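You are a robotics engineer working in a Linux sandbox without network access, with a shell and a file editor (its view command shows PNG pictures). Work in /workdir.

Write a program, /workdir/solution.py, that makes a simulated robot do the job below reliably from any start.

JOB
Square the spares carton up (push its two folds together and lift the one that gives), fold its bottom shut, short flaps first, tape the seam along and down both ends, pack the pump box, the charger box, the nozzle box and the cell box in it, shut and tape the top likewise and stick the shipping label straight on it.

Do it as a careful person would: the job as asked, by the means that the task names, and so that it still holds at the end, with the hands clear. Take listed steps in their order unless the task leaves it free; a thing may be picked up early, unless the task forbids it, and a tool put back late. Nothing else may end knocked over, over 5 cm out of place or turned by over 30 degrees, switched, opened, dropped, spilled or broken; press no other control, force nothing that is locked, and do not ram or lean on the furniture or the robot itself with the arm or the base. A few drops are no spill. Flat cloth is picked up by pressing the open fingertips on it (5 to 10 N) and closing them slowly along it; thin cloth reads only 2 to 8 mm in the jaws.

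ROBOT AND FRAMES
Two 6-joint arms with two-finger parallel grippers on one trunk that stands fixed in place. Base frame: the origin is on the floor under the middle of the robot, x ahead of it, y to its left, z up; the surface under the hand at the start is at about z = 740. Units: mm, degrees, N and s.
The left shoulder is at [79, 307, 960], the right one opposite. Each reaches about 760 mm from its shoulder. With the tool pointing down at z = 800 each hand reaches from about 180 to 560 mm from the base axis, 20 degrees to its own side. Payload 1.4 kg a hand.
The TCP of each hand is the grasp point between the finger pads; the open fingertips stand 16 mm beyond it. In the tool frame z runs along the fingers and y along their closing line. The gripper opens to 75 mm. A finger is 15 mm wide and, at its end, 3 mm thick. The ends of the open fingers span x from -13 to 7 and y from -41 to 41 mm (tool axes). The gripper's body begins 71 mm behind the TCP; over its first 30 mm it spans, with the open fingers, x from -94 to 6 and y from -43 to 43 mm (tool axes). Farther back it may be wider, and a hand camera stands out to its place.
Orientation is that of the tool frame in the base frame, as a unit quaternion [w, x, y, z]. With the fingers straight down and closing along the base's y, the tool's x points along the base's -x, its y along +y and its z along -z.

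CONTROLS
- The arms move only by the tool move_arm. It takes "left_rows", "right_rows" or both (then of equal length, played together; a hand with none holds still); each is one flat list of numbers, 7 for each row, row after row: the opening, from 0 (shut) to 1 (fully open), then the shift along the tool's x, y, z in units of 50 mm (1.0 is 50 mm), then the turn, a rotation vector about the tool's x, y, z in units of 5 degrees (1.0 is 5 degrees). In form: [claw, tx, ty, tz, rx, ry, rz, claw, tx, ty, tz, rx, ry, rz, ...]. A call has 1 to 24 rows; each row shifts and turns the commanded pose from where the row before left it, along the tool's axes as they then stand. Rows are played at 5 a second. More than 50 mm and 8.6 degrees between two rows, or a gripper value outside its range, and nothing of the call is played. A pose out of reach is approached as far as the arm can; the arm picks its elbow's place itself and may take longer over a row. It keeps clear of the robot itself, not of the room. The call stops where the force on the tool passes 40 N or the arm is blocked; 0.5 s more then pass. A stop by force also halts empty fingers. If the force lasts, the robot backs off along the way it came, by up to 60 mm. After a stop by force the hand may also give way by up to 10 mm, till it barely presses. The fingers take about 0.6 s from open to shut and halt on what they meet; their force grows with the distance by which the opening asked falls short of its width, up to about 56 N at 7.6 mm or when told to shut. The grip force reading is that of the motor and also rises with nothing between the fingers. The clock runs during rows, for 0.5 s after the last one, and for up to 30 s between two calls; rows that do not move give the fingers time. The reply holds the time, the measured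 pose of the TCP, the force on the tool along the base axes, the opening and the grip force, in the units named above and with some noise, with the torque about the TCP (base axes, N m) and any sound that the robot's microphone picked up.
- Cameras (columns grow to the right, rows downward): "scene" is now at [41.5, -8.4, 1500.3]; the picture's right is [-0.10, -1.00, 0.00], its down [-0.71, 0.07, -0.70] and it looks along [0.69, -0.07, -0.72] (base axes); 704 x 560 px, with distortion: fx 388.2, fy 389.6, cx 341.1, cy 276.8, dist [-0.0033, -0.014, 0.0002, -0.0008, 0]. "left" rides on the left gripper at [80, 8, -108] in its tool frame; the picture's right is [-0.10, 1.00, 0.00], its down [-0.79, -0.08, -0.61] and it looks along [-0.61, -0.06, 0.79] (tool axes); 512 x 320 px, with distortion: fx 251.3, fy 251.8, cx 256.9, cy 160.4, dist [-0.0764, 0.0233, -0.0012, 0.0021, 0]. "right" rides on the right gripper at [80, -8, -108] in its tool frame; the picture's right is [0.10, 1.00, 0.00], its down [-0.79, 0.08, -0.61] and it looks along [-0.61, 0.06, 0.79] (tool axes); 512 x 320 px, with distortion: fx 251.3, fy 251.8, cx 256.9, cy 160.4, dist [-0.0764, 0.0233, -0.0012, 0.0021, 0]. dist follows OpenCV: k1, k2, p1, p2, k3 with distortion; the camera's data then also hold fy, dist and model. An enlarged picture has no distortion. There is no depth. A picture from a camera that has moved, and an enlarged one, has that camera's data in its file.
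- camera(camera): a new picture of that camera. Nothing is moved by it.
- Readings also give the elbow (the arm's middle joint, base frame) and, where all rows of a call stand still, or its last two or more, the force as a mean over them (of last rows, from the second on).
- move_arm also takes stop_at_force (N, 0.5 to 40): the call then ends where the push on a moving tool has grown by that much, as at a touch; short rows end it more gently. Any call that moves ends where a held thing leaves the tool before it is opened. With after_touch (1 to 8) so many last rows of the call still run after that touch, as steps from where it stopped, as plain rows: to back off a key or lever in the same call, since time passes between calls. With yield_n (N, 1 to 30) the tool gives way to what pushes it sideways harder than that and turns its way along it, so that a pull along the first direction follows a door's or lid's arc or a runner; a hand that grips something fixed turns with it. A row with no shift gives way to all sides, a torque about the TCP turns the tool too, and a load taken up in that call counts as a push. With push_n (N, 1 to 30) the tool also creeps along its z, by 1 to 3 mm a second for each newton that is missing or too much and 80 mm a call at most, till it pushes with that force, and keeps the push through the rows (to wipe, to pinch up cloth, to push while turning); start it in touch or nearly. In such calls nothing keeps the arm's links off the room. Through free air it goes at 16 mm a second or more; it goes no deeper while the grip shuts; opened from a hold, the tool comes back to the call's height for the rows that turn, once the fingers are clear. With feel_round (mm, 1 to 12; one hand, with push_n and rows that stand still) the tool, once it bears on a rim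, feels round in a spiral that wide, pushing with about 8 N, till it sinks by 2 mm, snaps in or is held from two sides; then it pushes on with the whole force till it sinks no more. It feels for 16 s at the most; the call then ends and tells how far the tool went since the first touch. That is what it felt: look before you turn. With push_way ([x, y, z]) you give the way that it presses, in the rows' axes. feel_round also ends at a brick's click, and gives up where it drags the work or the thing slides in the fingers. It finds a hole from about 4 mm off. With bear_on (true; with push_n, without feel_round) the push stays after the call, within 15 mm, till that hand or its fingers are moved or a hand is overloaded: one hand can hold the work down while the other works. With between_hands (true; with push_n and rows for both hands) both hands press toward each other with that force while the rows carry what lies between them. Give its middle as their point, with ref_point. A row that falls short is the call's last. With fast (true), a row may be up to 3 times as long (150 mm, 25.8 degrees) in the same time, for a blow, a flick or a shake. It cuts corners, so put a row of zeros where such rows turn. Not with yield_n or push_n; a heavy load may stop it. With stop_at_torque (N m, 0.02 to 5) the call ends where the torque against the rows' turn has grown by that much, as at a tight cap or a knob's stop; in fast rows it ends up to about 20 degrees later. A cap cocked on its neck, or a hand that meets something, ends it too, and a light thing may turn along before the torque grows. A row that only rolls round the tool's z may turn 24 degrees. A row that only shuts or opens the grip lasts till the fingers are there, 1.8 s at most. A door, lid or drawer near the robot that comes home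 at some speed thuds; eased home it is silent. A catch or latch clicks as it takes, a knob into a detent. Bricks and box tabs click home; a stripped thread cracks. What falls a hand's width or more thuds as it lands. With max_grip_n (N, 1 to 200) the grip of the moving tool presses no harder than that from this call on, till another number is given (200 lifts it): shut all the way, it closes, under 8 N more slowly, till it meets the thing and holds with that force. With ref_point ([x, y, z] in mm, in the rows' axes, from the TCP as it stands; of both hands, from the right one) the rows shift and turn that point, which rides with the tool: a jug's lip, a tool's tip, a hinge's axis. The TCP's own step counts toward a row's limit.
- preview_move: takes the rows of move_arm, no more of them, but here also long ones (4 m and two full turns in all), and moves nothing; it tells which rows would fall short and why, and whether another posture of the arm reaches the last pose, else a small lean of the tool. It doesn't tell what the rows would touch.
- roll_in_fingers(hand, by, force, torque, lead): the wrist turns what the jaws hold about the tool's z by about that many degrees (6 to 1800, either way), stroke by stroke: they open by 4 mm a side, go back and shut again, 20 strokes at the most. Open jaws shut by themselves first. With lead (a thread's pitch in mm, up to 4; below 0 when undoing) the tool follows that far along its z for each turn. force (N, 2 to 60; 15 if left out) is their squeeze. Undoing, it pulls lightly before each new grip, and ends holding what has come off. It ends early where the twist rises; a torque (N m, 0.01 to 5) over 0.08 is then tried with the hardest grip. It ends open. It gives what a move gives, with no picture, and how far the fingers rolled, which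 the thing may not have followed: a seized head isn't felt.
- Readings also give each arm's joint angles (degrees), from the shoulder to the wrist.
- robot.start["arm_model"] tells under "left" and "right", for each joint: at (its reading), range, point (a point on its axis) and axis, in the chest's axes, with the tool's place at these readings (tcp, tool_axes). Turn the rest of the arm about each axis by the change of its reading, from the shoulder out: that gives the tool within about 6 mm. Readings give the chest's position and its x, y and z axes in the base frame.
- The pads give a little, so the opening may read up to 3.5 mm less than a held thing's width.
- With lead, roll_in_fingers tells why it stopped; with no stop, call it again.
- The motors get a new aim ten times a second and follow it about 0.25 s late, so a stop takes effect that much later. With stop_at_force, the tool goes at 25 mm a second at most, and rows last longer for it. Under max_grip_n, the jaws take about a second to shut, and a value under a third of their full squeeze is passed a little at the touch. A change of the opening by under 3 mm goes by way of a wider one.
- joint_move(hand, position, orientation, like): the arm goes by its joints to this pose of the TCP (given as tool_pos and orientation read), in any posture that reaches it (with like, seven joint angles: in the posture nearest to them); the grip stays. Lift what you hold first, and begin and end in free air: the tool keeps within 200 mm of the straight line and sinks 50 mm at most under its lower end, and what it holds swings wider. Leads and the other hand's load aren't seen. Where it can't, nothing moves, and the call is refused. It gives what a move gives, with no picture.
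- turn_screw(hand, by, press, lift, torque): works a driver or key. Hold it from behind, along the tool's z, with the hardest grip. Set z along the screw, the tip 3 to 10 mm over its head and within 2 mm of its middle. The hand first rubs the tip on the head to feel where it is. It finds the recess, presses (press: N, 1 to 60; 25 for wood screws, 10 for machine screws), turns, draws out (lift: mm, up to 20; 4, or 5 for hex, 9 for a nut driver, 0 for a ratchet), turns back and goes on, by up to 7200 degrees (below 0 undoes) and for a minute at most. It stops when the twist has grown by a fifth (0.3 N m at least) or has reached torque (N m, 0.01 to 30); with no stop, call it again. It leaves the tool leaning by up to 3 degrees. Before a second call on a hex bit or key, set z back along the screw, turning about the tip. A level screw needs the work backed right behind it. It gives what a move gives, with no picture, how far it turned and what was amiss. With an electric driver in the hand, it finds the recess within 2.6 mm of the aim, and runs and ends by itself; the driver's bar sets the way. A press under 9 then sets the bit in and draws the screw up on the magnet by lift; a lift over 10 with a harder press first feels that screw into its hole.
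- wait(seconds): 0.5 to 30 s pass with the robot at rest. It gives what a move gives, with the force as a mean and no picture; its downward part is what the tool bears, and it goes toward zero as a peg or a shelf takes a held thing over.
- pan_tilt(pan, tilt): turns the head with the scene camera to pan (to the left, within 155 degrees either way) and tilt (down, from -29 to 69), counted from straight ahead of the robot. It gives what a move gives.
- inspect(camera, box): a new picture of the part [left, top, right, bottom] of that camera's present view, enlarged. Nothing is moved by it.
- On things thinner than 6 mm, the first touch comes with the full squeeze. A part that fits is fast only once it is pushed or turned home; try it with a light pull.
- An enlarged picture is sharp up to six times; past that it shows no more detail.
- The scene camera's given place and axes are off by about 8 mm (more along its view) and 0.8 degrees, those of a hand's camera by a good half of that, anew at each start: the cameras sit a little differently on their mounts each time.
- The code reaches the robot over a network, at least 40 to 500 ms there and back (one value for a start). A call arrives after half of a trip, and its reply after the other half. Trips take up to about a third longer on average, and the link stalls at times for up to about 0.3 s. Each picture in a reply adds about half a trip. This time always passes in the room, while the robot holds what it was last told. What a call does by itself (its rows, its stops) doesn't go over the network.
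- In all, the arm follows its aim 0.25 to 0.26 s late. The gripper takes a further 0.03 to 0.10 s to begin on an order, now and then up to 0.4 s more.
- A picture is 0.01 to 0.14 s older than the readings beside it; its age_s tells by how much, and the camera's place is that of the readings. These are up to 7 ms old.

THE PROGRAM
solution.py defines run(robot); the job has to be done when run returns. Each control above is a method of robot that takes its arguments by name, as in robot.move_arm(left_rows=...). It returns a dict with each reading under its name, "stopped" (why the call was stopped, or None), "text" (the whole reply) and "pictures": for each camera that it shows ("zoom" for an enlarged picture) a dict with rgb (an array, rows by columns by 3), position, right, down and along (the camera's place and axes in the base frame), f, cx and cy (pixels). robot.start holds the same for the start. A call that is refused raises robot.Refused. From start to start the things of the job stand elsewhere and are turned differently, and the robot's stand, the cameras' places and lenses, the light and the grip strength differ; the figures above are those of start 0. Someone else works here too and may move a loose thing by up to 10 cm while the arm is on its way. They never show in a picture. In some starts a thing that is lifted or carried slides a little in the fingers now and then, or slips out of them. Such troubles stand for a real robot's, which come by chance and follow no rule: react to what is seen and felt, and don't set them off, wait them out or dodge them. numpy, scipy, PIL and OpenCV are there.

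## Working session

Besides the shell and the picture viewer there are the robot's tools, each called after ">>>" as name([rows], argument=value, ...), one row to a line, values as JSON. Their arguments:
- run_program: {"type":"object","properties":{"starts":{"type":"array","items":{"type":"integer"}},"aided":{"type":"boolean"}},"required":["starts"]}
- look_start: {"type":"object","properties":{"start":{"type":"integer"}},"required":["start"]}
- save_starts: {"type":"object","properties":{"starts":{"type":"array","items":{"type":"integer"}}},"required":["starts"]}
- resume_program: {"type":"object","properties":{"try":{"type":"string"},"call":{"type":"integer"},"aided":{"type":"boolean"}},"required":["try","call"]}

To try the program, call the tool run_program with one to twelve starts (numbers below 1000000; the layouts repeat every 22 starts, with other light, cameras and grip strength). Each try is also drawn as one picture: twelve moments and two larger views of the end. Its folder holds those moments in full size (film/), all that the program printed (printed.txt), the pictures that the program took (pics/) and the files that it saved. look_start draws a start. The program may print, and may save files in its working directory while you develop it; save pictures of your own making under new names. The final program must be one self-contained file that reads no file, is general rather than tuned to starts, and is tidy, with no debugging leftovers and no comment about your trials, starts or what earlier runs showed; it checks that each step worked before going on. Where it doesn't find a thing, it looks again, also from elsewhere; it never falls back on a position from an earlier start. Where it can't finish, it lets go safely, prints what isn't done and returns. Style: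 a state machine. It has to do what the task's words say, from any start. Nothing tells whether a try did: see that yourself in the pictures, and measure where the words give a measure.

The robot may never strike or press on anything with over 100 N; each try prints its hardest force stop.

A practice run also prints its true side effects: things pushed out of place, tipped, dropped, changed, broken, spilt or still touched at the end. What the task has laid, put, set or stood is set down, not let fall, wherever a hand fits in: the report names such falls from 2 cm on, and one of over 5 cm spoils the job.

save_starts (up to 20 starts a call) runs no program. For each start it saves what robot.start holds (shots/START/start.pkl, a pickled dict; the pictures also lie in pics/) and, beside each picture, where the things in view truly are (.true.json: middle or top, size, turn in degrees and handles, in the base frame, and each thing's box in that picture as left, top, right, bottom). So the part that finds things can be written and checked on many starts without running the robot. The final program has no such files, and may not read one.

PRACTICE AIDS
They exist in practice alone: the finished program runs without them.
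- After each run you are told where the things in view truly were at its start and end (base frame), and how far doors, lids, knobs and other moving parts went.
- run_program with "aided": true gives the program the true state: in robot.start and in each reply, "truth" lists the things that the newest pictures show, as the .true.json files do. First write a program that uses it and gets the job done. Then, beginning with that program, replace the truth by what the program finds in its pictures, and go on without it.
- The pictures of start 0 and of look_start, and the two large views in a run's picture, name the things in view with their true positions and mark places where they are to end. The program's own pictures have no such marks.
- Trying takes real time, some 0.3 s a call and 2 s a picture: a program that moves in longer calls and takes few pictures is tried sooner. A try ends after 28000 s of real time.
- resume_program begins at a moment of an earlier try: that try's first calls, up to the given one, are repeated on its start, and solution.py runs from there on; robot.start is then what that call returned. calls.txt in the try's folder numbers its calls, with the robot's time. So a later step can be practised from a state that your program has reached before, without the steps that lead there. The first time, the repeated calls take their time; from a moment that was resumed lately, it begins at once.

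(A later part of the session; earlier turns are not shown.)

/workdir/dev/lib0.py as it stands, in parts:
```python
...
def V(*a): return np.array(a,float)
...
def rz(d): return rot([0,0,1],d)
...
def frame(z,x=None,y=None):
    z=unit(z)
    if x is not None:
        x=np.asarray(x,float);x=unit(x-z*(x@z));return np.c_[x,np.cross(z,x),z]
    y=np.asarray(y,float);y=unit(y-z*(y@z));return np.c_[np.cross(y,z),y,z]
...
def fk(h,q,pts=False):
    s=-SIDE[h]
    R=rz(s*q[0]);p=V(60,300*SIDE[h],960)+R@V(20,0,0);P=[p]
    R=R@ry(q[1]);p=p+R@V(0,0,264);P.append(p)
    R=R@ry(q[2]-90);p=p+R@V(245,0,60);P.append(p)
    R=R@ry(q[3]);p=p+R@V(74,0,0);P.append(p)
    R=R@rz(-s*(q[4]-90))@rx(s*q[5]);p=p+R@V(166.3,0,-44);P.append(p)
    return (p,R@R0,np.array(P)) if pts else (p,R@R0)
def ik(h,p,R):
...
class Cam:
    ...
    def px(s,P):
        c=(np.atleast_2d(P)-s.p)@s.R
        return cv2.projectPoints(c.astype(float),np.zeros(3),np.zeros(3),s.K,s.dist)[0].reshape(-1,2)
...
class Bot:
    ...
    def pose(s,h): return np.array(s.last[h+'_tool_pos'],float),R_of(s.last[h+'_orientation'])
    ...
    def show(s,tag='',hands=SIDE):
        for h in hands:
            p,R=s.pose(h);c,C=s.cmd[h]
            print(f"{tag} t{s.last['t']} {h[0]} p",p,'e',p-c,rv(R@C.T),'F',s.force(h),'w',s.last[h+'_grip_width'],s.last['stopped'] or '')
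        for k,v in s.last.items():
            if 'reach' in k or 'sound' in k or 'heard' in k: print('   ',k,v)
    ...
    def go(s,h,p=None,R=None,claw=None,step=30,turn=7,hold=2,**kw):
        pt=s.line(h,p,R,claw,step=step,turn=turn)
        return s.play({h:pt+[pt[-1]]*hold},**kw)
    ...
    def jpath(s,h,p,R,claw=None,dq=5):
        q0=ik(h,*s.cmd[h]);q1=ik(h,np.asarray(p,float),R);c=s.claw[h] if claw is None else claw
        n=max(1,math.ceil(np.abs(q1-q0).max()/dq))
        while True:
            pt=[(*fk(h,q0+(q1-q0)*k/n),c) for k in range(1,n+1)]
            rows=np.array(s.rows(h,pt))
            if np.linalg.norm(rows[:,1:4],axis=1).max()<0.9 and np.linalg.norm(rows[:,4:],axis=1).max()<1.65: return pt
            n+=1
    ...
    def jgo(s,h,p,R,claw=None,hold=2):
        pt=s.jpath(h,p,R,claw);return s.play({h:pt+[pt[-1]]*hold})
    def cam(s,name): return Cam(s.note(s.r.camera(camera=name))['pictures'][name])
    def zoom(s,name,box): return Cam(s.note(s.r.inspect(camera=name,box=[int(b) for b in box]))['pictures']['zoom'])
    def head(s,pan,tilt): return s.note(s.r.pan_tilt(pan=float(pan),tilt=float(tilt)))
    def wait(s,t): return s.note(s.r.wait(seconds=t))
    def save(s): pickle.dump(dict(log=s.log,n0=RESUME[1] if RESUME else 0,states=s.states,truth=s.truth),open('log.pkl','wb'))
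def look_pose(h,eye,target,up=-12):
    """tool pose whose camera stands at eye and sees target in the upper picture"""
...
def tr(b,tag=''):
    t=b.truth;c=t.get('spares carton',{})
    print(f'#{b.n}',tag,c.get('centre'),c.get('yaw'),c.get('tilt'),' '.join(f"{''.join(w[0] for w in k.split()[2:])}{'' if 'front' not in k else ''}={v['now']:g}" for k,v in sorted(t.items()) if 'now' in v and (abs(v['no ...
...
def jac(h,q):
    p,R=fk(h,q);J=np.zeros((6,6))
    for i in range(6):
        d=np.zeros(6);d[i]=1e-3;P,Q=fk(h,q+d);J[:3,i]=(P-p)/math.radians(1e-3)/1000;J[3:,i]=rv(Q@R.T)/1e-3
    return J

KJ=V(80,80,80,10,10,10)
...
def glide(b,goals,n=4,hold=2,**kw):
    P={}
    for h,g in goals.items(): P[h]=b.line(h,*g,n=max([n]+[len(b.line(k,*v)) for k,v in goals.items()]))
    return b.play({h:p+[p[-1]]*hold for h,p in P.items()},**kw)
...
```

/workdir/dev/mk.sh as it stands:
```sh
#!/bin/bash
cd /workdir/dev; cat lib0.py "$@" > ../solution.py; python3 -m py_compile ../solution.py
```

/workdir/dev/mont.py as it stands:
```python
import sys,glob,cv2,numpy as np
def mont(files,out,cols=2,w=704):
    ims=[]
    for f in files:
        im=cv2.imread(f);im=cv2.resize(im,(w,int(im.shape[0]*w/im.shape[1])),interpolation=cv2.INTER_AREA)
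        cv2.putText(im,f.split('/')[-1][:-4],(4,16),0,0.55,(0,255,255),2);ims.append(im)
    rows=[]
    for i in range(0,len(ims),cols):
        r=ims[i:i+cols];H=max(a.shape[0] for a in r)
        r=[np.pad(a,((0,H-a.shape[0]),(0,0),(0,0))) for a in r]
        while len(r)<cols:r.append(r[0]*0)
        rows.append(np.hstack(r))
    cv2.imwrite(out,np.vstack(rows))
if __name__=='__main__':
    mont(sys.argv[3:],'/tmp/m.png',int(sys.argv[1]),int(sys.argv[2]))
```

View /tmp/m1.png

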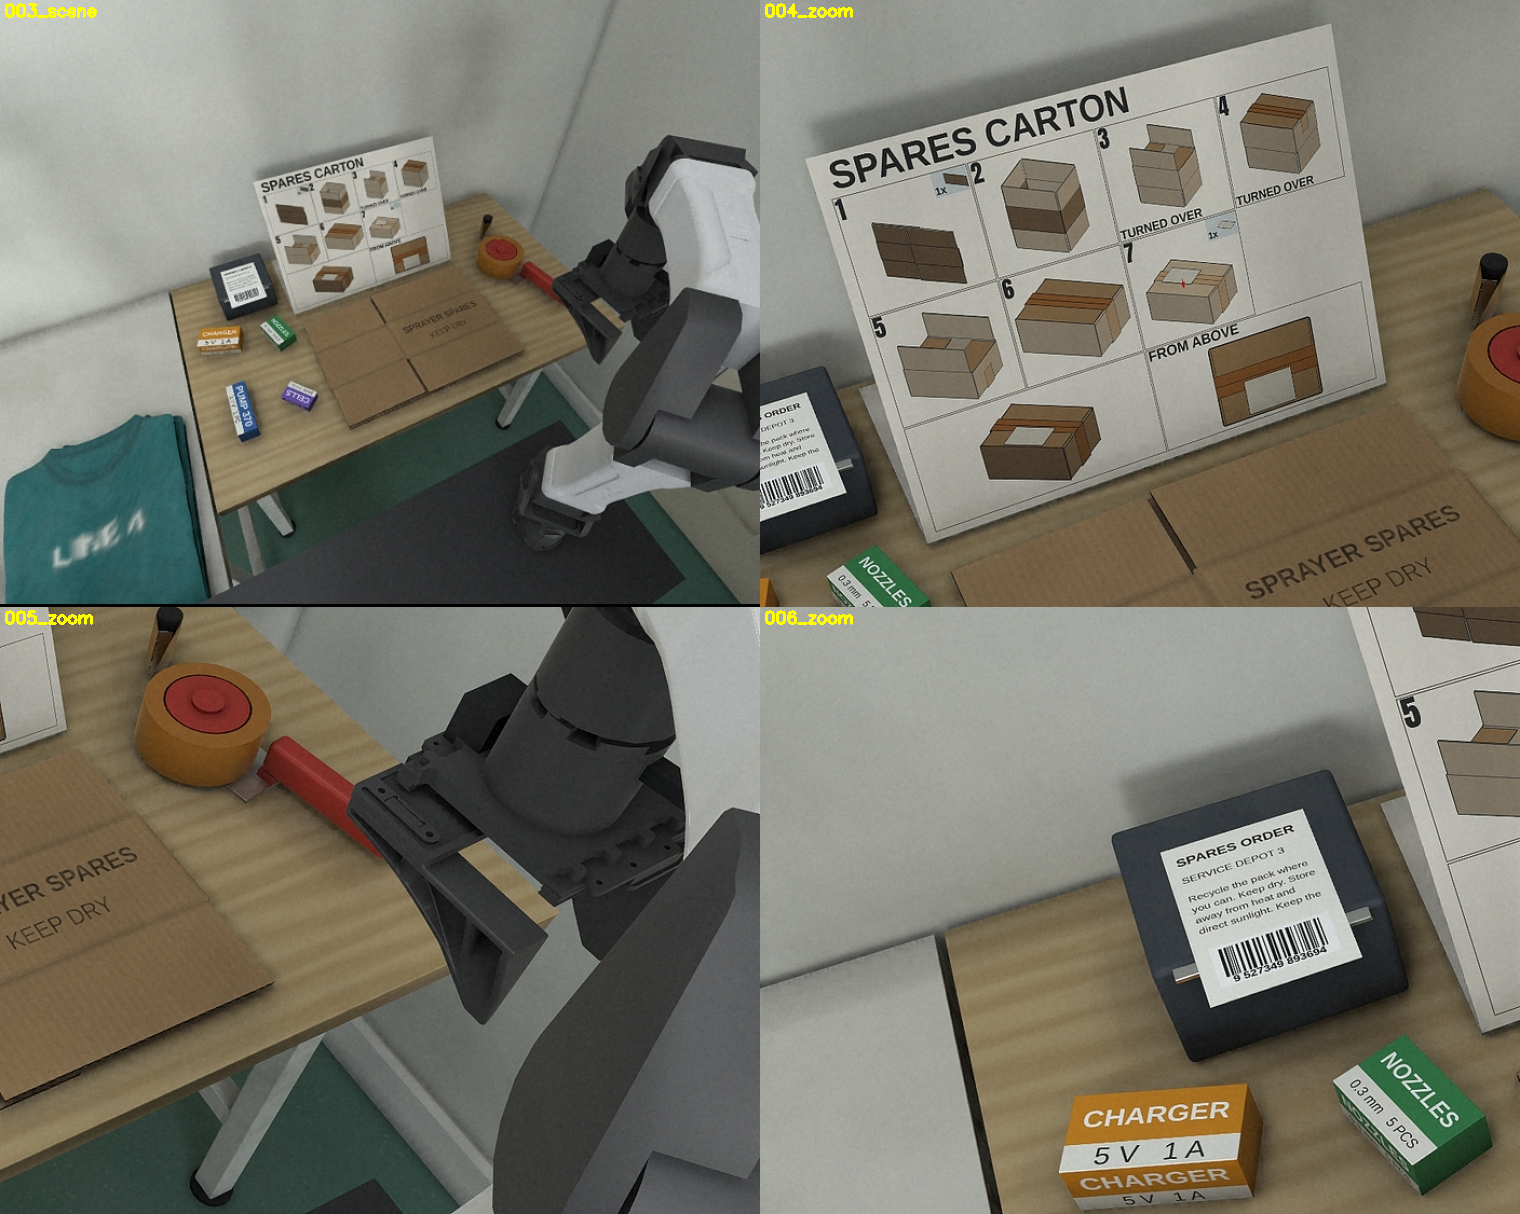

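View /tmp/m.png

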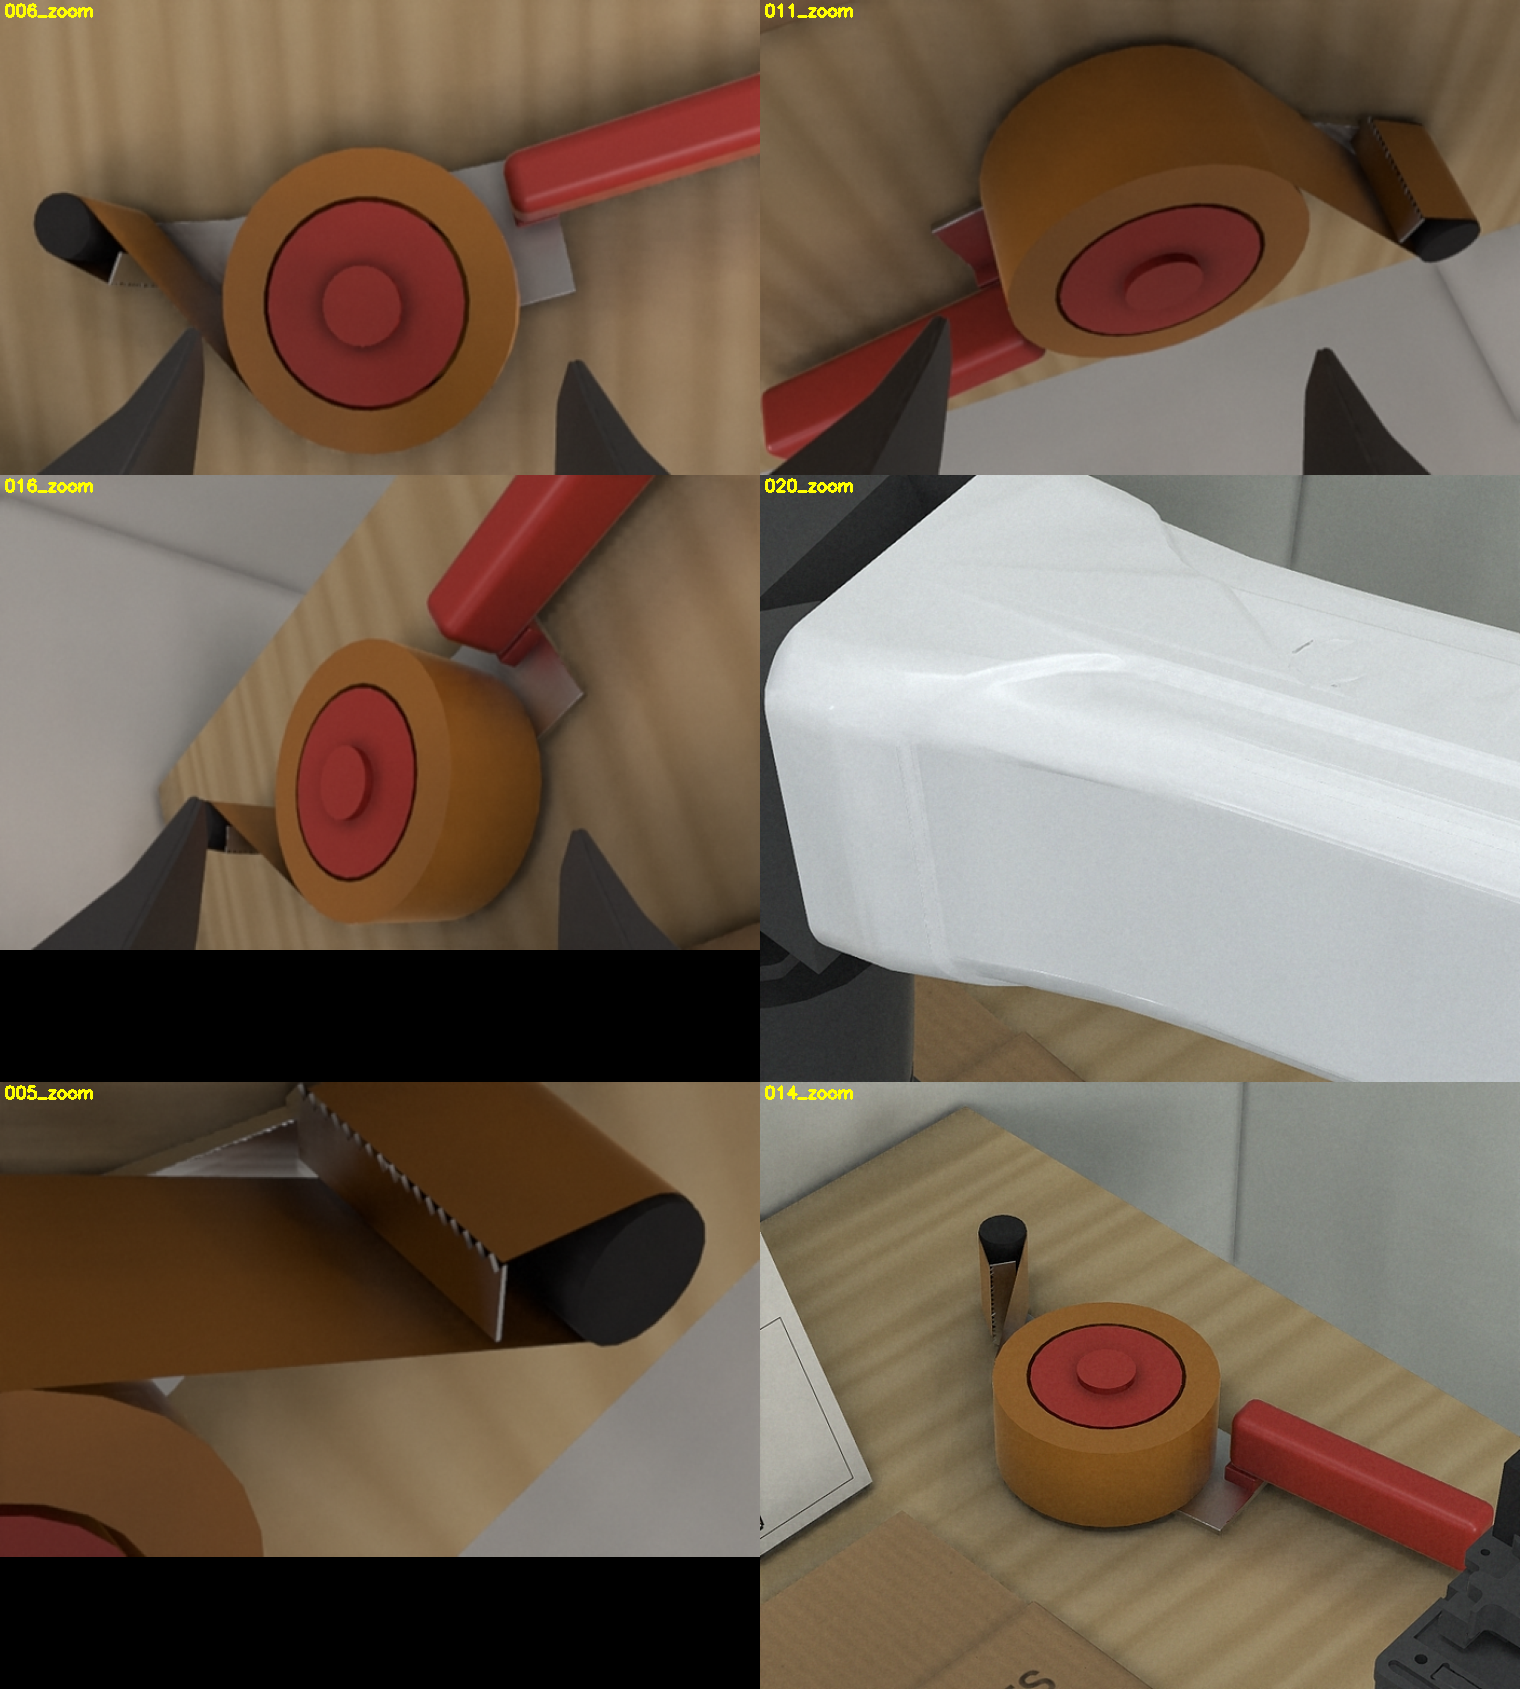

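```bash
cd /workdir/dev; cat > lib1.py <<'EOF'
def grasp(flip,a,s=-60,d=-6):
    z=V(math.sin(math.radians(a)),0,-math.cos(math.radians(a)));R=frame(z,y=[0,-1 if flip else 1,0]);return V(s,-17,d),R
ROLLER=V(141,-50,0);ROLL=V(32,7.5,0)
def gun_frame(sig,t):
    u=V(math.cos(math.radians(sig)),math.sin(math.radians(sig)),0);gx=-V(0,0,1)*math.cos(math.radians(t))-u*math.sin(math.radians(t));gy=-u*math.cos(math.radians(t))+V(0,0,1)*math.sin(math.radians(t))
    return np.c_[gx,gy,np.cross(gx,gy)]
def on_gun(c,G,g): return c+G@g[0],G@g[1]
def zoom_at(b,P,w=130,cam=None):
    c=cam or b.cam('scene');u=c.px(P)[0];h=w*560/704
    x0=min(max(u[0]-w/2,0),704-w);y0=min(max(u[1]-h/2,0),560-h)
    b.zoom('scene',[x0,y0,x0+w,y0+h]);return c
EOF
cat > e3.py <<'EOF'
def run(robot):
    b=Bot(robot)
    b.head(-25,45)
    c=V(494,-456,769);G=rz(10)
    g=grasp(0,20,-75);p,R=on_gun(c,G,g)
    b.jgo('right',p+V(0,0,90),R,0.8);b.go('right',p,R,0.8,step=20);b.show('at',['right'])
    b.go('right',claw=0,hold=5);b.show('grip',['right'])
    b.go('right',p+V(0,0,25),R,0);b.show('up',['right']);cam=zoom_at(b,c,200);print(b.truth['red tape gun'])
    piv=c+G@ROLL;G2=rz(58);c2=piv-G2@ROLL+V(-20,-10,0)
    p,R=on_gun(c2,G2,g);b.go('right',p+V(0,0,25),R,0);b.go('right',p,R,0,step=10);b.show('down',['right'])
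    b.go('right',claw=0.8,hold=4);b.go('right',p+V(0,0,80))
    g=grasp(1,15,-55);p,R=on_gun(c2,G2,g);print(ik('right',p,R))
    b.jgo('right',p+V(0,0,80),R,0.8);b.cam('right');b.go('right',p,R,step=20);print(b.truth['red tape gun'])
    b.go('right',claw=0,hold=5);b.show('grip',['right']);zoom_at(b,c2,200,cam)
    b.go('right',p+V(0,0,120),R,0);b.show('up',['right']);zoom_at(b,c2+V(0,0,120),200,cam);print(b.truth['red tape gun'])
    G=gun_frame(100,25);c=V(400,-300,830)-G@ROLLER;p,R=on_gun(c,G,g);print(ik('right',p,R))
    for P,Q,_ in b.jpath('right',p,R): print(P+Q@g[1].T@(ROLLER-g[0]),end=' ')
    b.jgo('right',p,R,0);b.show('ready',['right']);b.cam('scene');print(b.truth['red tape gun'])
    b.save()
EOF
./mk.sh lib1.py e3.py
```

```text
(no output)
```

>>> run_program(starts=[18], aided=true)

```text
start 18: the program ran to its end; ended at 40 s after 22 calls; force stops 0; side effects: sp gun is still touched; picture: runs/016_start18/film.png
truly, at the start (base frame, mm): spares carton middle [425.0, -50.0, 742.0], turned -90.0 degrees; pump box middle [311.0, 191.0, 757.0], turned 59.0 degrees; spares carton inside top [380.0, -50.0, 828.0], turned -90.0 degrees; charger box middle [534.0, 256.0, 757.0], turned 55.0 degrees; nozzle box middle [419.0, 256.0, 754.0], turned 120.0 degrees; cell box middle [472.0, 149.0, 751.0], turned -112.0 degrees; shipping label middle [665.0, 160.0, 815.0], turned -90.0 degrees; spares carton front bottom flap middle [331.0, -50.0, 742.0], turned to 0.0 degrees (shut 90.0, open 0.0); spares carton left bottom flap middle [335.0, -15.0, 749.0], turned to 0.0 degrees (shut 90.0, open 0.0); spares carton back bottom flap middle [331.0, -220.0, 752.0], turned to 0.0 degrees (shut 90.0, open 0.0); spares carton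 left wall middle [425.0, -15.0, 749.0], turned to 2.0 degrees (shut 90.0, open 0.0); spares carton back wall middle [425.0, -220.0, 752.0], turned to 178.0 degrees (shut 90.0, open 0.0); spares carton front top flap middle [519.0, -50.0, 742.0], turned to 0.0 degrees (shut 90.0, open 0.0); spares carton left top flap middle [515.0, -15.0, 749.0], turned to 0.0 degrees (shut 90.0, open 0.0); spares carton back top flap middle [519.0, -220.0, 752.0], turned to 0.0 degrees (shut 90.0, open 0.0); folded teal t-shirt middle [307.0, 496.0, 769.0], turned -89.0 degrees
truly, at the end (base frame, mm): spares carton middle [425.0, -50.0, 742.0], turned -90.0 degrees; pump box middle [311.0, 191.0, 757.0], turned 59.0 degrees; spares carton inside top [380.0, -50.0, 828.0], turned -90.0 degrees; charger box middle [534.0, 256.0, 757.0], turned 55.0 degrees; nozzle box middle [419.0, 256.0, 754.0], turned 120.0 degrees; cell box middle [472.0, 149.0, 751.0], turned -112.0 degrees; shipping label middle [665.0, 160.0, 815.0], turned -90.0 degrees; red tape gun middle [381.0, -290.0, 944.0], turned -97.0 degrees; spares carton back wall middle [425.0, -220.0, 752.0], turned to 178.0 degrees (shut 90.0, open 0.0); spares carton back bottom flap middle [331.0, -220.0, 752.0], turned to 0.0 degrees (shut 90.0, open 0.0); spares carton back top flap middle [519.0, -220.0, 752.0], turned to 0.0 degrees (shut 90.0, open 0.0); spares carton left bottom flap middle [335.0, -15.0, 749.0], turned to 0.0 degrees (shut 90.0, open 0.0); spares carton left wall middle [425.0, -15.0, 749.0], turned to 2.0 degrees (shut 90.0, open 0.0); spares carton front bottom flap middle [331.0, -50.0, 742.0], turned to 0.0 degrees (shut 90.0, open 0.0); spares carton left top flap middle [515.0, -15.0, 749.0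], turned to 0.0 degrees (shut 90.0, open 0.0); spares carton front top flap middle [519.0, -50.0, 742.0], turned to 0.0 degrees (shut 90.0, open 0.0)
truly, parts that move: spares carton front bottom flap turns from 90 (shut) to 0 (open) degrees: 0 at the start, 0 to 0 on the way, 0 at the end; spares carton left bottom flap turns from 90 (shut) to 0 (open) degrees: 0 at the start, 0 to 0 on the way, 0 at the end; spares carton back bottom flap turns from 90 (shut) to 0 (open) degrees: 0 at the start, 0 to 0 on the way, 0 at the end; spares carton left wall turns from 90 (shut) to 0 (open) degrees: 2 at the start, 2 to 2 on the way, 2 at the end; spares carton back wall turns from 90 (shut) to 0 (open) degrees: 178 at the start, 178 to 178 on the way, 178 at the end; spares carton front top flap turns from 90 (shut) to 0 (open) degrees: 0 at the start, 0 to 0 on the way, 0 at the end; spares carton left top flap turns from 90 (shut) to 0 (open) degrees: 0 at the start, 0 to 0 on the way, 0 at the end; spares carton back top flap turns from 90 (shut) to 0 (open) degrees: 0 at the start, 0 to 0 on the way, 0 at the end
at t7.3 r p [ 422.6 -485.9  763.7] e [-0.5 -0.1  0.7] [-0.2 -0.1 -0. ] F [-0.2  0.3  0.8] w 59.8 
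grip t9.5 r p [ 423.4 -487.5  763.7] e [ 0.3 -1.7  0.7] [-0.5 -0.2 -0.1] F [-1.1  0.1  0. ] w 21.8 
up t10.7 r p [ 412.8 -482.   774.6] e [-10.3   3.8 -13.4] [ 0.7  2.4 -0.2] F [ 0.8 -1.2 -4.9] w 21.8 
{'name': 'red tape gun', 'centre': [483.0, -445.0, 777.0], 'size': [307.0, 125.0, 58.0], 'yaw': 10.0, 'tilt': 3, 'foot_top_z': [739.0, 814.0], 'handles': [[394.0, -479.0, 780.0]]}
down t14.8 r p [ 469.8 -559.1  764.3] e [ 1.5 -2.3  1.3] [-0.8 -0.4  0.6] F [ 0.2  1.  -0.8] w 21.8 
[-39.9  63.1  62.4  56.6  75.1  81.8]
{'name': 'red tape gun', 'centre': [495.0, -477.0, 769.0], 'size': [307.0, 125.0, 58.0], 'yaw': 59.0, 'tilt': 0, 'foot_top_z': [740.0, 798.0], 'handles': [[462.0, -566.0, 769.0]]}
grip t31.2 r p [ 480.  -539.8  764.6] e [1.1 0.  1.6] [ 0.1 -0.5  0.2] F [-0.7  0.3  0.1] w 21.8 
up t33.1 r p [ 475.1 -544.5  864.7] e [ -3.8  -4.7 -18.3] [-1.3  2.2  0.2] F [-2.2  1.7 -4.7] w 21.8 
{'name': 'red tape gun', 'centre': [489.0, -482.0, 866.0], 'size': [307.0, 125.0, 58.0], 'yaw': 59.0, 'tilt': 3, 'foot_top_z': [827.0, 904.0], 'handles': [[456.0, -571.0, 870.0]]}
[ 18.9 -32.4 151.3 -14.9 104.9 -22.1]
[ 599.5 -361.1  893.2] [ 585.9 -333.5  895.2] [ 570.4 -308.6  895.2] [ 553.7 -286.6  893.4] [ 536.  -267.8  890. ] [ 518.  -252.1  885.3] [ 500.1 -239.6  879.4] [ 482.7 -230.2  872.8] [ 466.2 -223.7  865.5] [ 451. -220.  858.] [ 437.2 -218.7  850.4] [ 425.1 -219.7  843.1] [ 414.8 -222.6  836.2] [ 406.3 -227.1  830.1] [ 399.7 -232.8  824.8] [ 394.9 -239.5  820.5] [ 391.8 -246.9  817.4] [ 390.1 -254.7  815.5] [ 389.8 -262.7  814.9] [ 390.6 -270.7  815.5] [ 392.3 -278.5  817.4] [ 394.6 -286.   820.6] [ 397.2 -293.2  824.8] [ 400. -300.  830.] ready t39.7 r p [ 387.3 -246.7  991.5] e [ -9.4   0.1 -30.1] [-0.3  6.2  0.4] F [ 1.6  0.  -4.8] w 21.8 
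{'name': 'red tape gun', 'centre': [381.0, -290.0, 944.0], 'size': [307.0, 125.0, 58.0], 'yaw': -97.0, 'tilt': 81, 'foot_top_z': [776.0, 1112.0], 'handles': [[382.0, -233.0, 1020.0]]}
```

```bash
cd /workdir; ls runs/016_start18/pics; cat runs/016_start18/calls.txt | cut -c1-120; python3 dev/mont.py 3 600 $(ls runs/016_start18/pics/*.png | tail -n +4)
```

```text
000_left.json
000_left.png
000_right.json
000_right.png
000_scene.json
000_scene.png
008_scene.json
008_scene.png
009_zoom.json
009_zoom.png
018_right.json
018_right.png
022_zoom.json
022_zoom.png
024_zoom.json
024_zoom.png
028_scene.json
028_scene.png
1 1.3 s pan_tilt
2 5.3 s move_arm
3 7.3 s move_arm
4 9.5 s move_arm
5 10.7 s move_arm
6 10.7 s camera
7 10.8 s inspect
8 13.3 s move_arm
9 14.8 s move_arm
10 16.8 s move_arm
11 18.4 s move_arm
12 23.8 s move_arm
13 27.0 s move_arm
14 27.0 s camera
15 29.1 s move_arm
16 31.2 s move_arm
17 31.3 s inspect
18 33.1 s move_arm
19 33.2 s inspect
20 38.7 s move_arm
21 39.7 s move_arm
22 39.7 s camera
```

View /tmp/m.png

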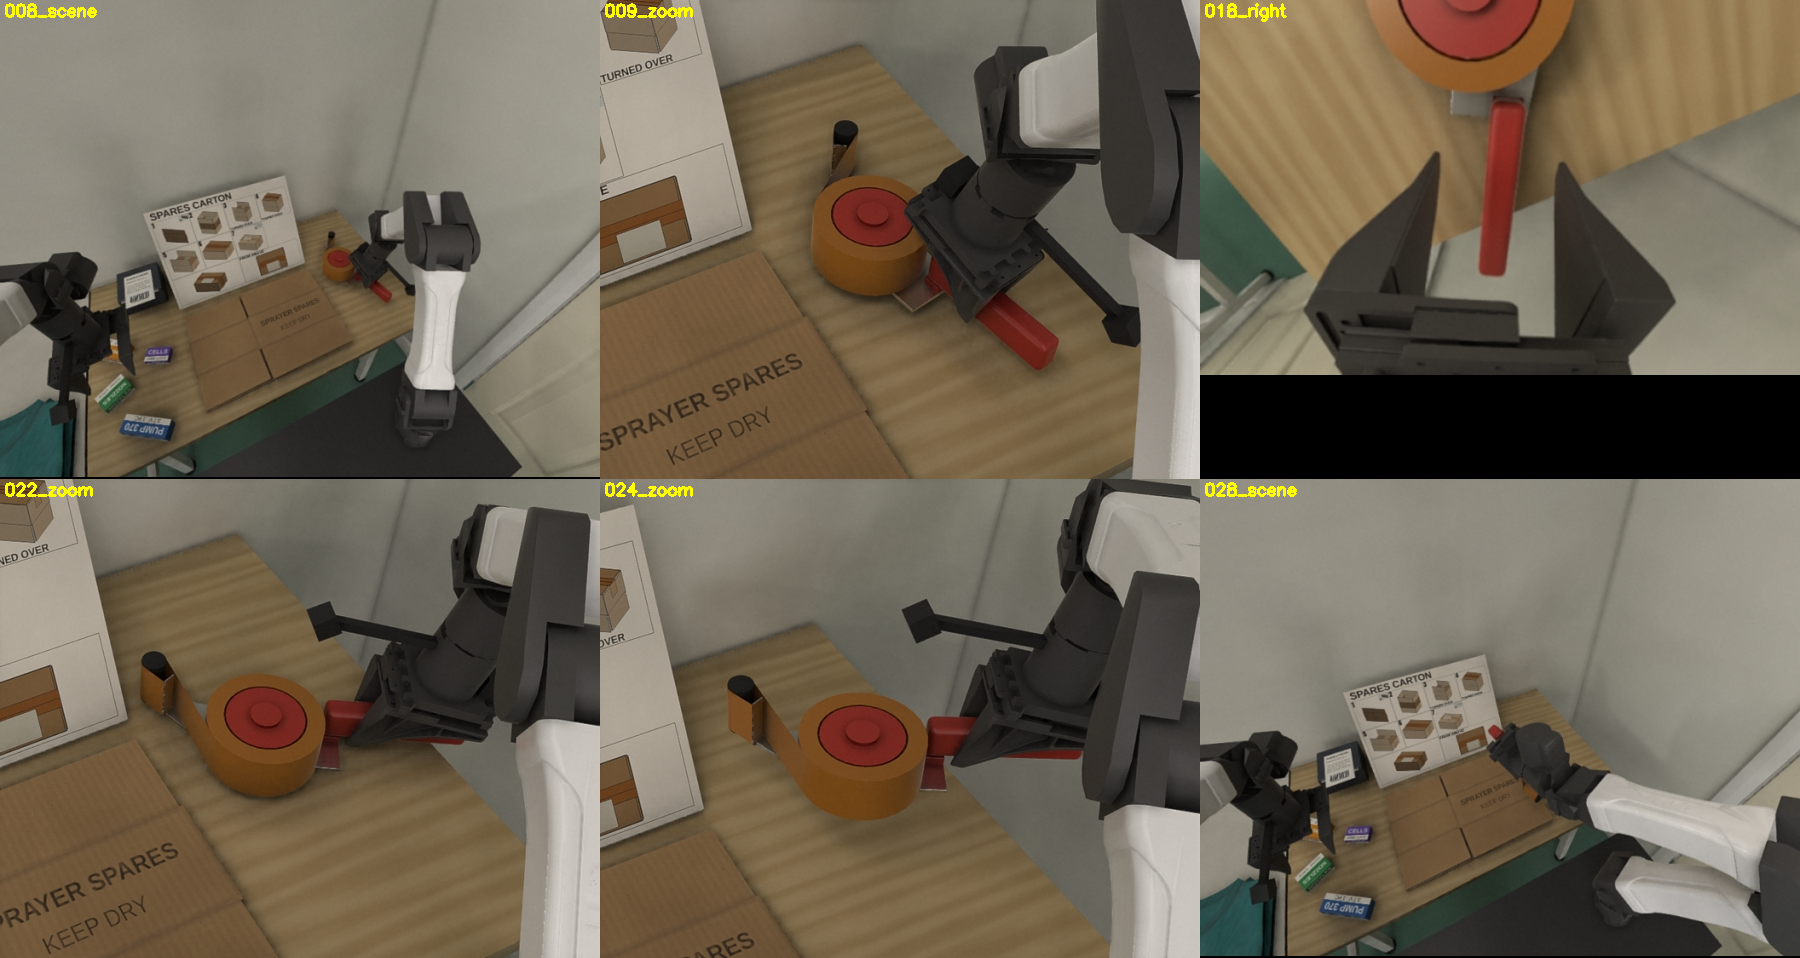

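```bash
cd /workdir/dev; cat >> lib1.py <<'EOF'
def push(h,p,R,loads,claw=None):
    """command that leaves the tool at p,R while it exerts the forces of loads (point, force)"""
    q=ik(h,p,R);W=np.zeros(6)
    for P,F in loads: W+=np.r_[F,np.cross((P-p)/1000,F)]
    return (*fk(h,q+np.degrees(jac(h,q).T@W/KJ)),claw)
COM=V(25,0,-3)
def gun_cmd(g,roller,G,F=(0,0,0)):
    c=roller-G@ROLLER;p,R=on_gun(c,G,g)
    return push('right',p,R,[(c+G@COM,V(0,0,4.8)),(roller,np.asarray(F,float))],0)
def gun_now(b,g):
    p,R=b.pose('right');G=R@g[1].T;return p+G@(ROLLER-g[0]),G
def gun_force(b,g):
    ro,G=gun_now(b,g);p,R=b.pose('right');q=ik('right',p,R);J=jac('right',q)
    tau=KJ*np.radians(ik('right',*b.cmd['right'])-q)-J.T@np.r_[0,0,4.8,np.cross((ro+G@(COM-ROLLER)-p)/1000,V(0,0,4.8))]
    Jp=J[:3]+np.cross(J[3:].T,(ro-p)/1000).T;w=1/V(.4,.4,.4,.06,.06,.06)
    return np.linalg.lstsq(Jp.T*w[:,None],tau*w,rcond=None)[0]
def gshow(b,g,tag=''):
    ro,G=gun_now(b,g);t=b.truth.get('red tape gun',{})
    print(f'#{b.n}',tag,'roller',ro,'gx',G[:,0]*10,'gz',G[:,2]*10,'F',gun_force(b,g),'c',ro-G@ROLLER,'true',t.get('centre'),t.get('tilt'),[ (k,v) for k,v in b.last.items() if 'sound' in k or 'heard' in k])
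EOF
cat > e3.py <<'EOF'
RESUME=('016_start18',22)
def run(robot):
    b=Bot(robot);g=grasp(1,15,-55)
    b.cmd['left']=b.pose('left')
    m,p,R=look_pose('left',V(250,-60,860),V(425,-260,770));print(m,p)
    b.jgo('left',p,R,1)
    G=gun_frame(90,15)
    def to(y,z,G,F=(0,0,0),n=4): glide(b,{'right':gun_cmd(g,V(425,y,z),G,F)},n=n,hold=3);gshow(b,g)
    to(-310,800,G);b.cam('left');gshow(b,g)
    to(-310,765,G,(0,0,-10));b.cam('left');print(b.last['text'])
    for y in (-290,-260,-230,-200): to(y,765,G,(0,0,-10))
    b.cam('left');tr(b)
    to(-170,790,G);b.cam('left');tr(b)
    print([k for k in b.truth if 'carton' not in k])
    b.save()
EOF
./mk.sh lib1.py e3.py
```

```text
(no output)
```

>>> resume_program(try="016_start18", call=22, aided=true)

```text
start 18: the program ran to its end; ended at 60 s after 12 calls; force stops 0; side effects: sp gun is still touched; picture: runs/017_start18/film.png
truly, at the start (base frame, mm): spares carton middle [425.0, -50.0, 742.0], turned -90.0 degrees; pump box middle [311.0, 191.0, 757.0], turned 59.0 degrees; spares carton inside top [380.0, -50.0, 828.0], turned -90.0 degrees; charger box middle [534.0, 256.0, 757.0], turned 55.0 degrees; nozzle box middle [419.0, 256.0, 754.0], turned 120.0 degrees; cell box middle [472.0, 149.0, 751.0], turned -112.0 degrees; shipping label middle [665.0, 160.0, 815.0], turned -90.0 degrees; spares carton front bottom flap middle [331.0, -50.0, 742.0], turned to 0.0 degrees (shut 90.0, open 0.0); spares carton left bottom flap middle [335.0, -15.0, 749.0], turned to 0.0 degrees (shut 90.0, open 0.0); spares carton back bottom flap middle [331.0, -220.0, 752.0], turned to 0.0 degrees (shut 90.0, open 0.0); spares carton left wall middle [425.0, -15.0, 749.0], turned to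 2.0 degrees (shut 90.0, open 0.0); spares carton back wall middle [425.0, -220.0, 752.0], turned to 178.0 degrees (shut 90.0, open 0.0); spares carton front top flap middle [519.0, -50.0, 742.0], turned to 0.0 degrees (shut 90.0, open 0.0); spares carton left top flap middle [515.0, -15.0, 749.0], turned to 0.0 degrees (shut 90.0, open 0.0); spares carton back top flap middle [519.0, -220.0, 752.0], turned to 0.0 degrees (shut 90.0, open 0.0); folded teal t-shirt middle [307.0, 496.0, 769.0], turned -89.0 degrees
truly, at the end (base frame, mm): spares carton middle [425.0, -50.0, 742.0], turned -90.0 degrees; pump box middle [311.0, 191.0, 757.0], turned 59.0 degrees; spares carton inside top [380.0, -50.0, 828.0], turned -90.0 degrees; charger box middle [534.0, 256.0, 757.0], turned 55.0 degrees; shipping label middle [665.0, 160.0, 815.0], turned -90.0 degrees; red tape gun middle [424.0, -186.0, 942.0], turned -92.0 degrees; spares carton back bottom flap middle [331.0, -220.0, 752.0], turned to 0.0 degrees (shut 90.0, open 0.0); spares carton front bottom flap middle [331.0, -50.0, 742.0], turned to -0.0 degrees (shut 90.0, open 0.0); spares carton back wall middle [425.0, -220.0, 752.0], turned to 178.0 degrees (shut 90.0, open 0.0); spares carton left bottom flap middle [335.0, -15.0, 749.0], turned to 0.0 degrees (shut 90.0, open 0.0); spares carton left wall middle [425.0, -15.0, 749.0], turned to 2.0 degrees (shut 90.0, open 0.0); spares carton back top flap middle [519.0, -220.0, 752.0], turned to 0.0 degrees (shut 90.0, open 0.0); spares carton left top flap middle [515.0, -15.0, 749.0], turned to 0.0 degrees (shut 90.0, open 0.0); carton leaflet middle [689.0, -135.0, 873.0], turned -90.0 degrees
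truly, parts that move: spares carton front bottom flap turns from 90 (shut) to 0 (open) degrees: 0 at the start, 0 to 0 on the way, -0 at the end; spares carton left bottom flap turns from 90 (shut) to 0 (open) degrees: 0 at the start, 0 to 0 on the way, 0 at the end; spares carton back bottom flap turns from 90 (shut) to 0 (open) degrees: 0 at the start, 0 to 0 on the way, 0 at the end; spares carton left wall turns from 90 (shut) to 0 (open) degrees: 2 at the start, 2 to 2 on the way, 2 at the end; spares carton back wall turns from 90 (shut) to 0 (open) degrees: 178 at the start, 178 to 178 on the way, 178 at the end; spares carton front top flap turns from 90 (shut) to 0 (open) degrees: 0 at the start, 0 to 0 on the way, -0 at the end; spares carton left top flap turns from 90 (shut) to 0 (open) degrees: 0 at the start, 0 to 0 on the way, 0 at the end; spares carton back top flap turns from 90 (shut) to 0 (open) degrees: 0 at the start, 0 to 0 on the way, 0 at the end
30.0 [ 351.4 -143.6  830.7]
#24  roller [ 430.  -309.6  804.7] gx [ 0.2 -2.6 -9.7] gz [-10.   -0.1  -0.2] F [-0.2 -0.1 -0.4] c [ 427.4 -321.5  953.8] true [423.0, -322.0, 947.0] 89 []
#25  roller [ 430.  -309.6  804.7] gx [ 0.2 -2.6 -9.7] gz [-10.   -0.1  -0.2] F [-0.2 -0.1 -0.4] c [ 427.4 -321.5  953.8] true [423.0, -322.0, 947.0] 89 []
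#26  roller [ 422.3 -312.3  764.1] gx [-0.1 -2.6 -9.6] gz [-10.    0.    0.1] F [  1.2  -0.1 -11.4] c [ 423.  -323.5  913.2] true [420.0, -325.0, 910.0] 88 []
t: 49.3
left_tool_pos: [352.7, -143.0, 832.6]
left_orientation: [0.138, 0.004, 0.869, -0.475]
left_contact_force: [0.4, -0.3, 0.4]
left_mean force: [-0.27, 0.56, 0.63]
left_wrist_torque: [0.02, -0.04, 0.02]
left_grip_width: 75.1
left_grasp_force: 0.0
left_joint angles: [45.4, 41.0, 0.0, 111.4, -28.3, 65.8, 58.0]
left_elbow: [195.8, 161.8, 1159.0]
right_tool_pos: [429.4, -292.6, 961.8]
right_orientation: [0.601, -0.08, 0.788, -0.106]
right_contact_force: [-1.0, 0.9, 6.4]
right_mean force: [-1.12, 0.23, 6.38]
right_wrist_torque: [-0.03, 0.14, -0.05]
right_grip_width: 21.8
right_grasp_force: 52.8
right_joint angles: [7.8, -15.8, 0.0, 155.9, -35.0, 101.5, -12.7]
right_elbow: [9.1, -307.0, 1214.0]
right joints allow a turn about the tool's z of: [130.0, -100.0]
chest position: [-0.1, 0.2, 960.1]
chest axes: [[1.0, 0.0, 0.0001], [0.0, 1.0, -0.0001], [-0.0001, 0.0001, 1.0]]
head pan, tilt: [-25.0, 45.1]
#28  roller [ 419.3 -303.1  763.9] gx [-0.2 -2.9 -9.6] gz [-10.    0.2   0.1] F [  1.7   0.4 -12.1] c [ 421.1 -310.3  913.3] true [418.0, -314.0, 911.0] 88 []
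#29  roller [ 418.  -279.   763.6] gx [-0.2 -3.  -9.5] gz [-10.    0.2   0.2] F [  1.    0.9 -11.4] c [ 420.2 -283.8  913.1] true [417.0, -289.0, 912.0] 87 []
#30  roller [ 416.7 -252.3  763.8] gx [-0.3 -3.2 -9.5] gz [-10.    0.2   0.2] F [  1.7   0.8 -12.5] c [ 419.5 -255.2  913.3] true [417.0, -261.0, 912.0] 87 []
#31  roller [ 416.7 -223.9  763.9] gx [-0.3 -3.2 -9.5] gz [-10.    0.2   0.2] F [  1.5   0.8 -12.3] c [ 419.5 -226.3  913.4] true [417.0, -233.0, 913.0] 88 []
#32  [425.0, -50.0, 746.0] -90.0 2 bw=178 lw=2
#33  roller [ 429.1 -167.4  796.1] gx [ 0.2 -2.5 -9.7] gz [-10.   -0.   -0.2] F [ 1.4 -0.3 -2.1] c [ 426.8 -180.9  945. ] true [424.0, -186.0, 942.0] 89 []
#34  [425.0, -50.0, 742.0] -90.0 0 bw=178 lw=2
['pump box', 'charger box', 'nozzle box', 'cell box', 'shipping label', 'folded teal t-shirt', 'red tape gun']
```

```bash
cd /workdir; python3 dev/mont.py 2 800 $(ls runs/017_start18/pics/*left.png | tail -n 4)
```

```text
(no output)
```

View /tmp/m.png

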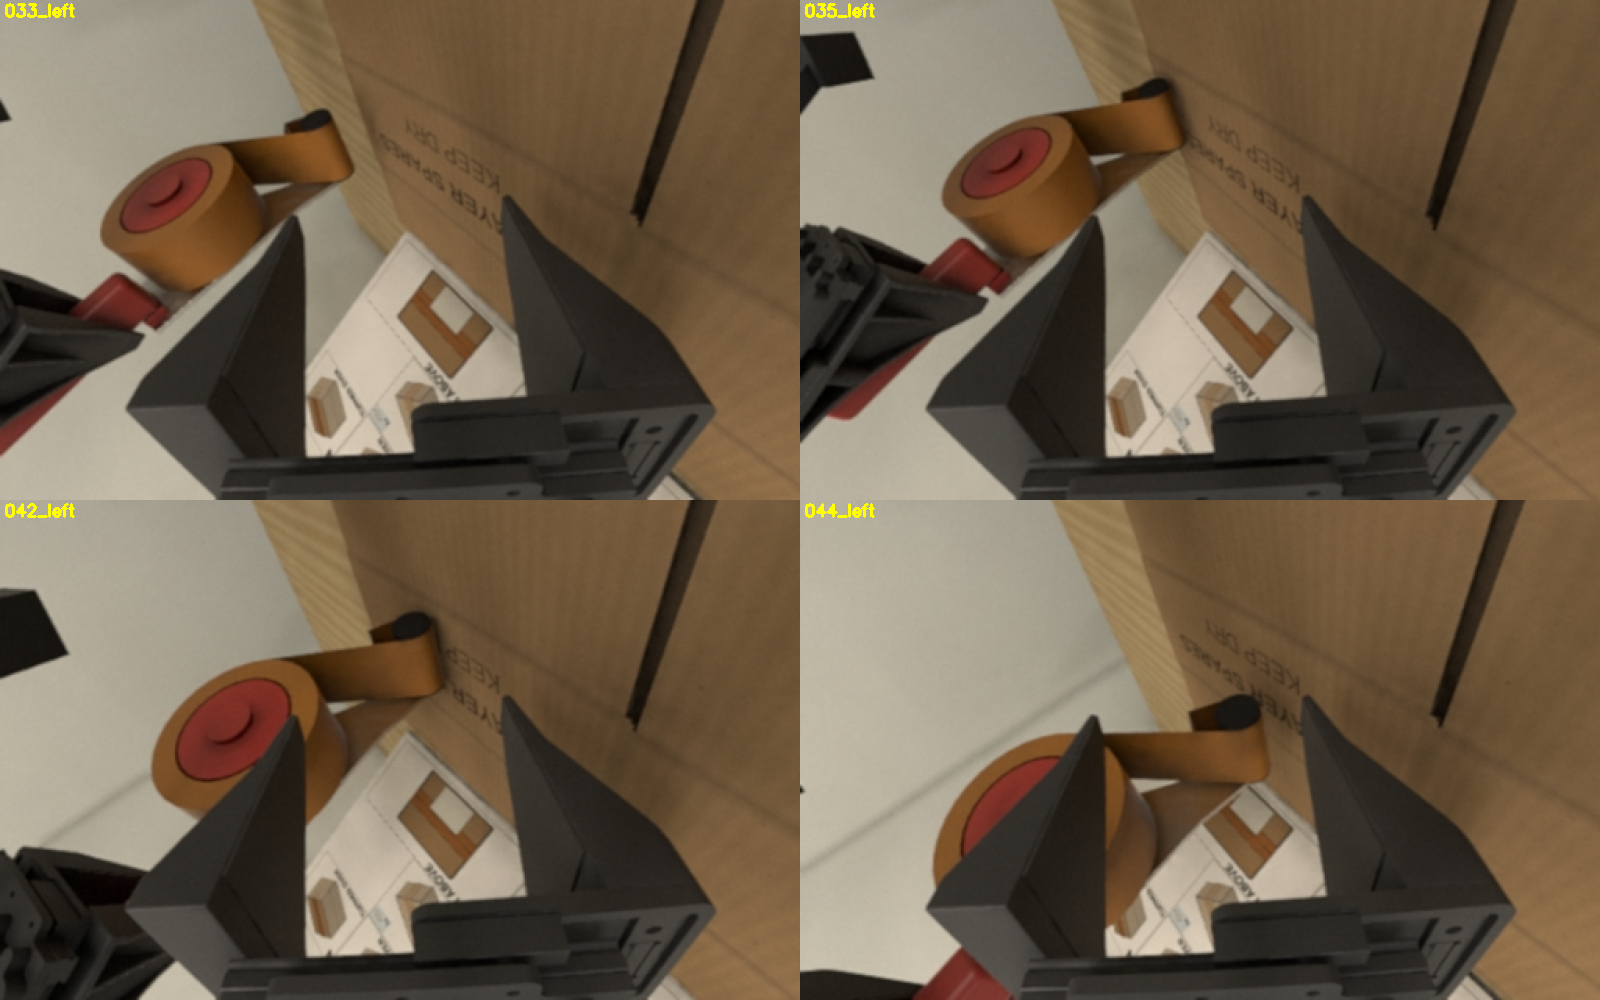

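```bash
cd /workdir/dev; cat > e3.py <<'EOF'
RESUME=('017_start18',34)
def run(robot):
    b=Bot(robot);g=grasp(1,15,-55)
    def to(x,y,z,G,F=(0,0,0),n=4):
        r=glide(b,{'right':gun_cmd(g,V(x,y,z),G,F)},n=n,hold=3);gshow(b,g)
        if len(r['text'].split('\n'))>24: print(r['text'].split('\n')[22:])
    for t,f,x in ((-25,20,425),(45,25,425)):
        G=gun_frame(90,t)
        to(x,-300,800,G);to(x,-300,763,G,(0,0,-f));b.wait(2)
        for y in (-280,-250,-220): to(x,y,763,G,(0,0,-f))
        b.cam('left')
        for y in (-250,-280): to(x,y,763,G,(0,0,-f))
        to(x,-250,800,G);b.cam('left')
    G=gun_frame(90,0)
    to(380,-450,800,G);to(380,-450,753,G,(0,0,-15));b.wait(2);to(380,-390,753,G,(0,0,-15));to(380,-370,800,G);b.cam('left');b.cam('scene')
    b.save()
EOF
./mk.sh lib1.py e3.py
```

```text
(no output)
```

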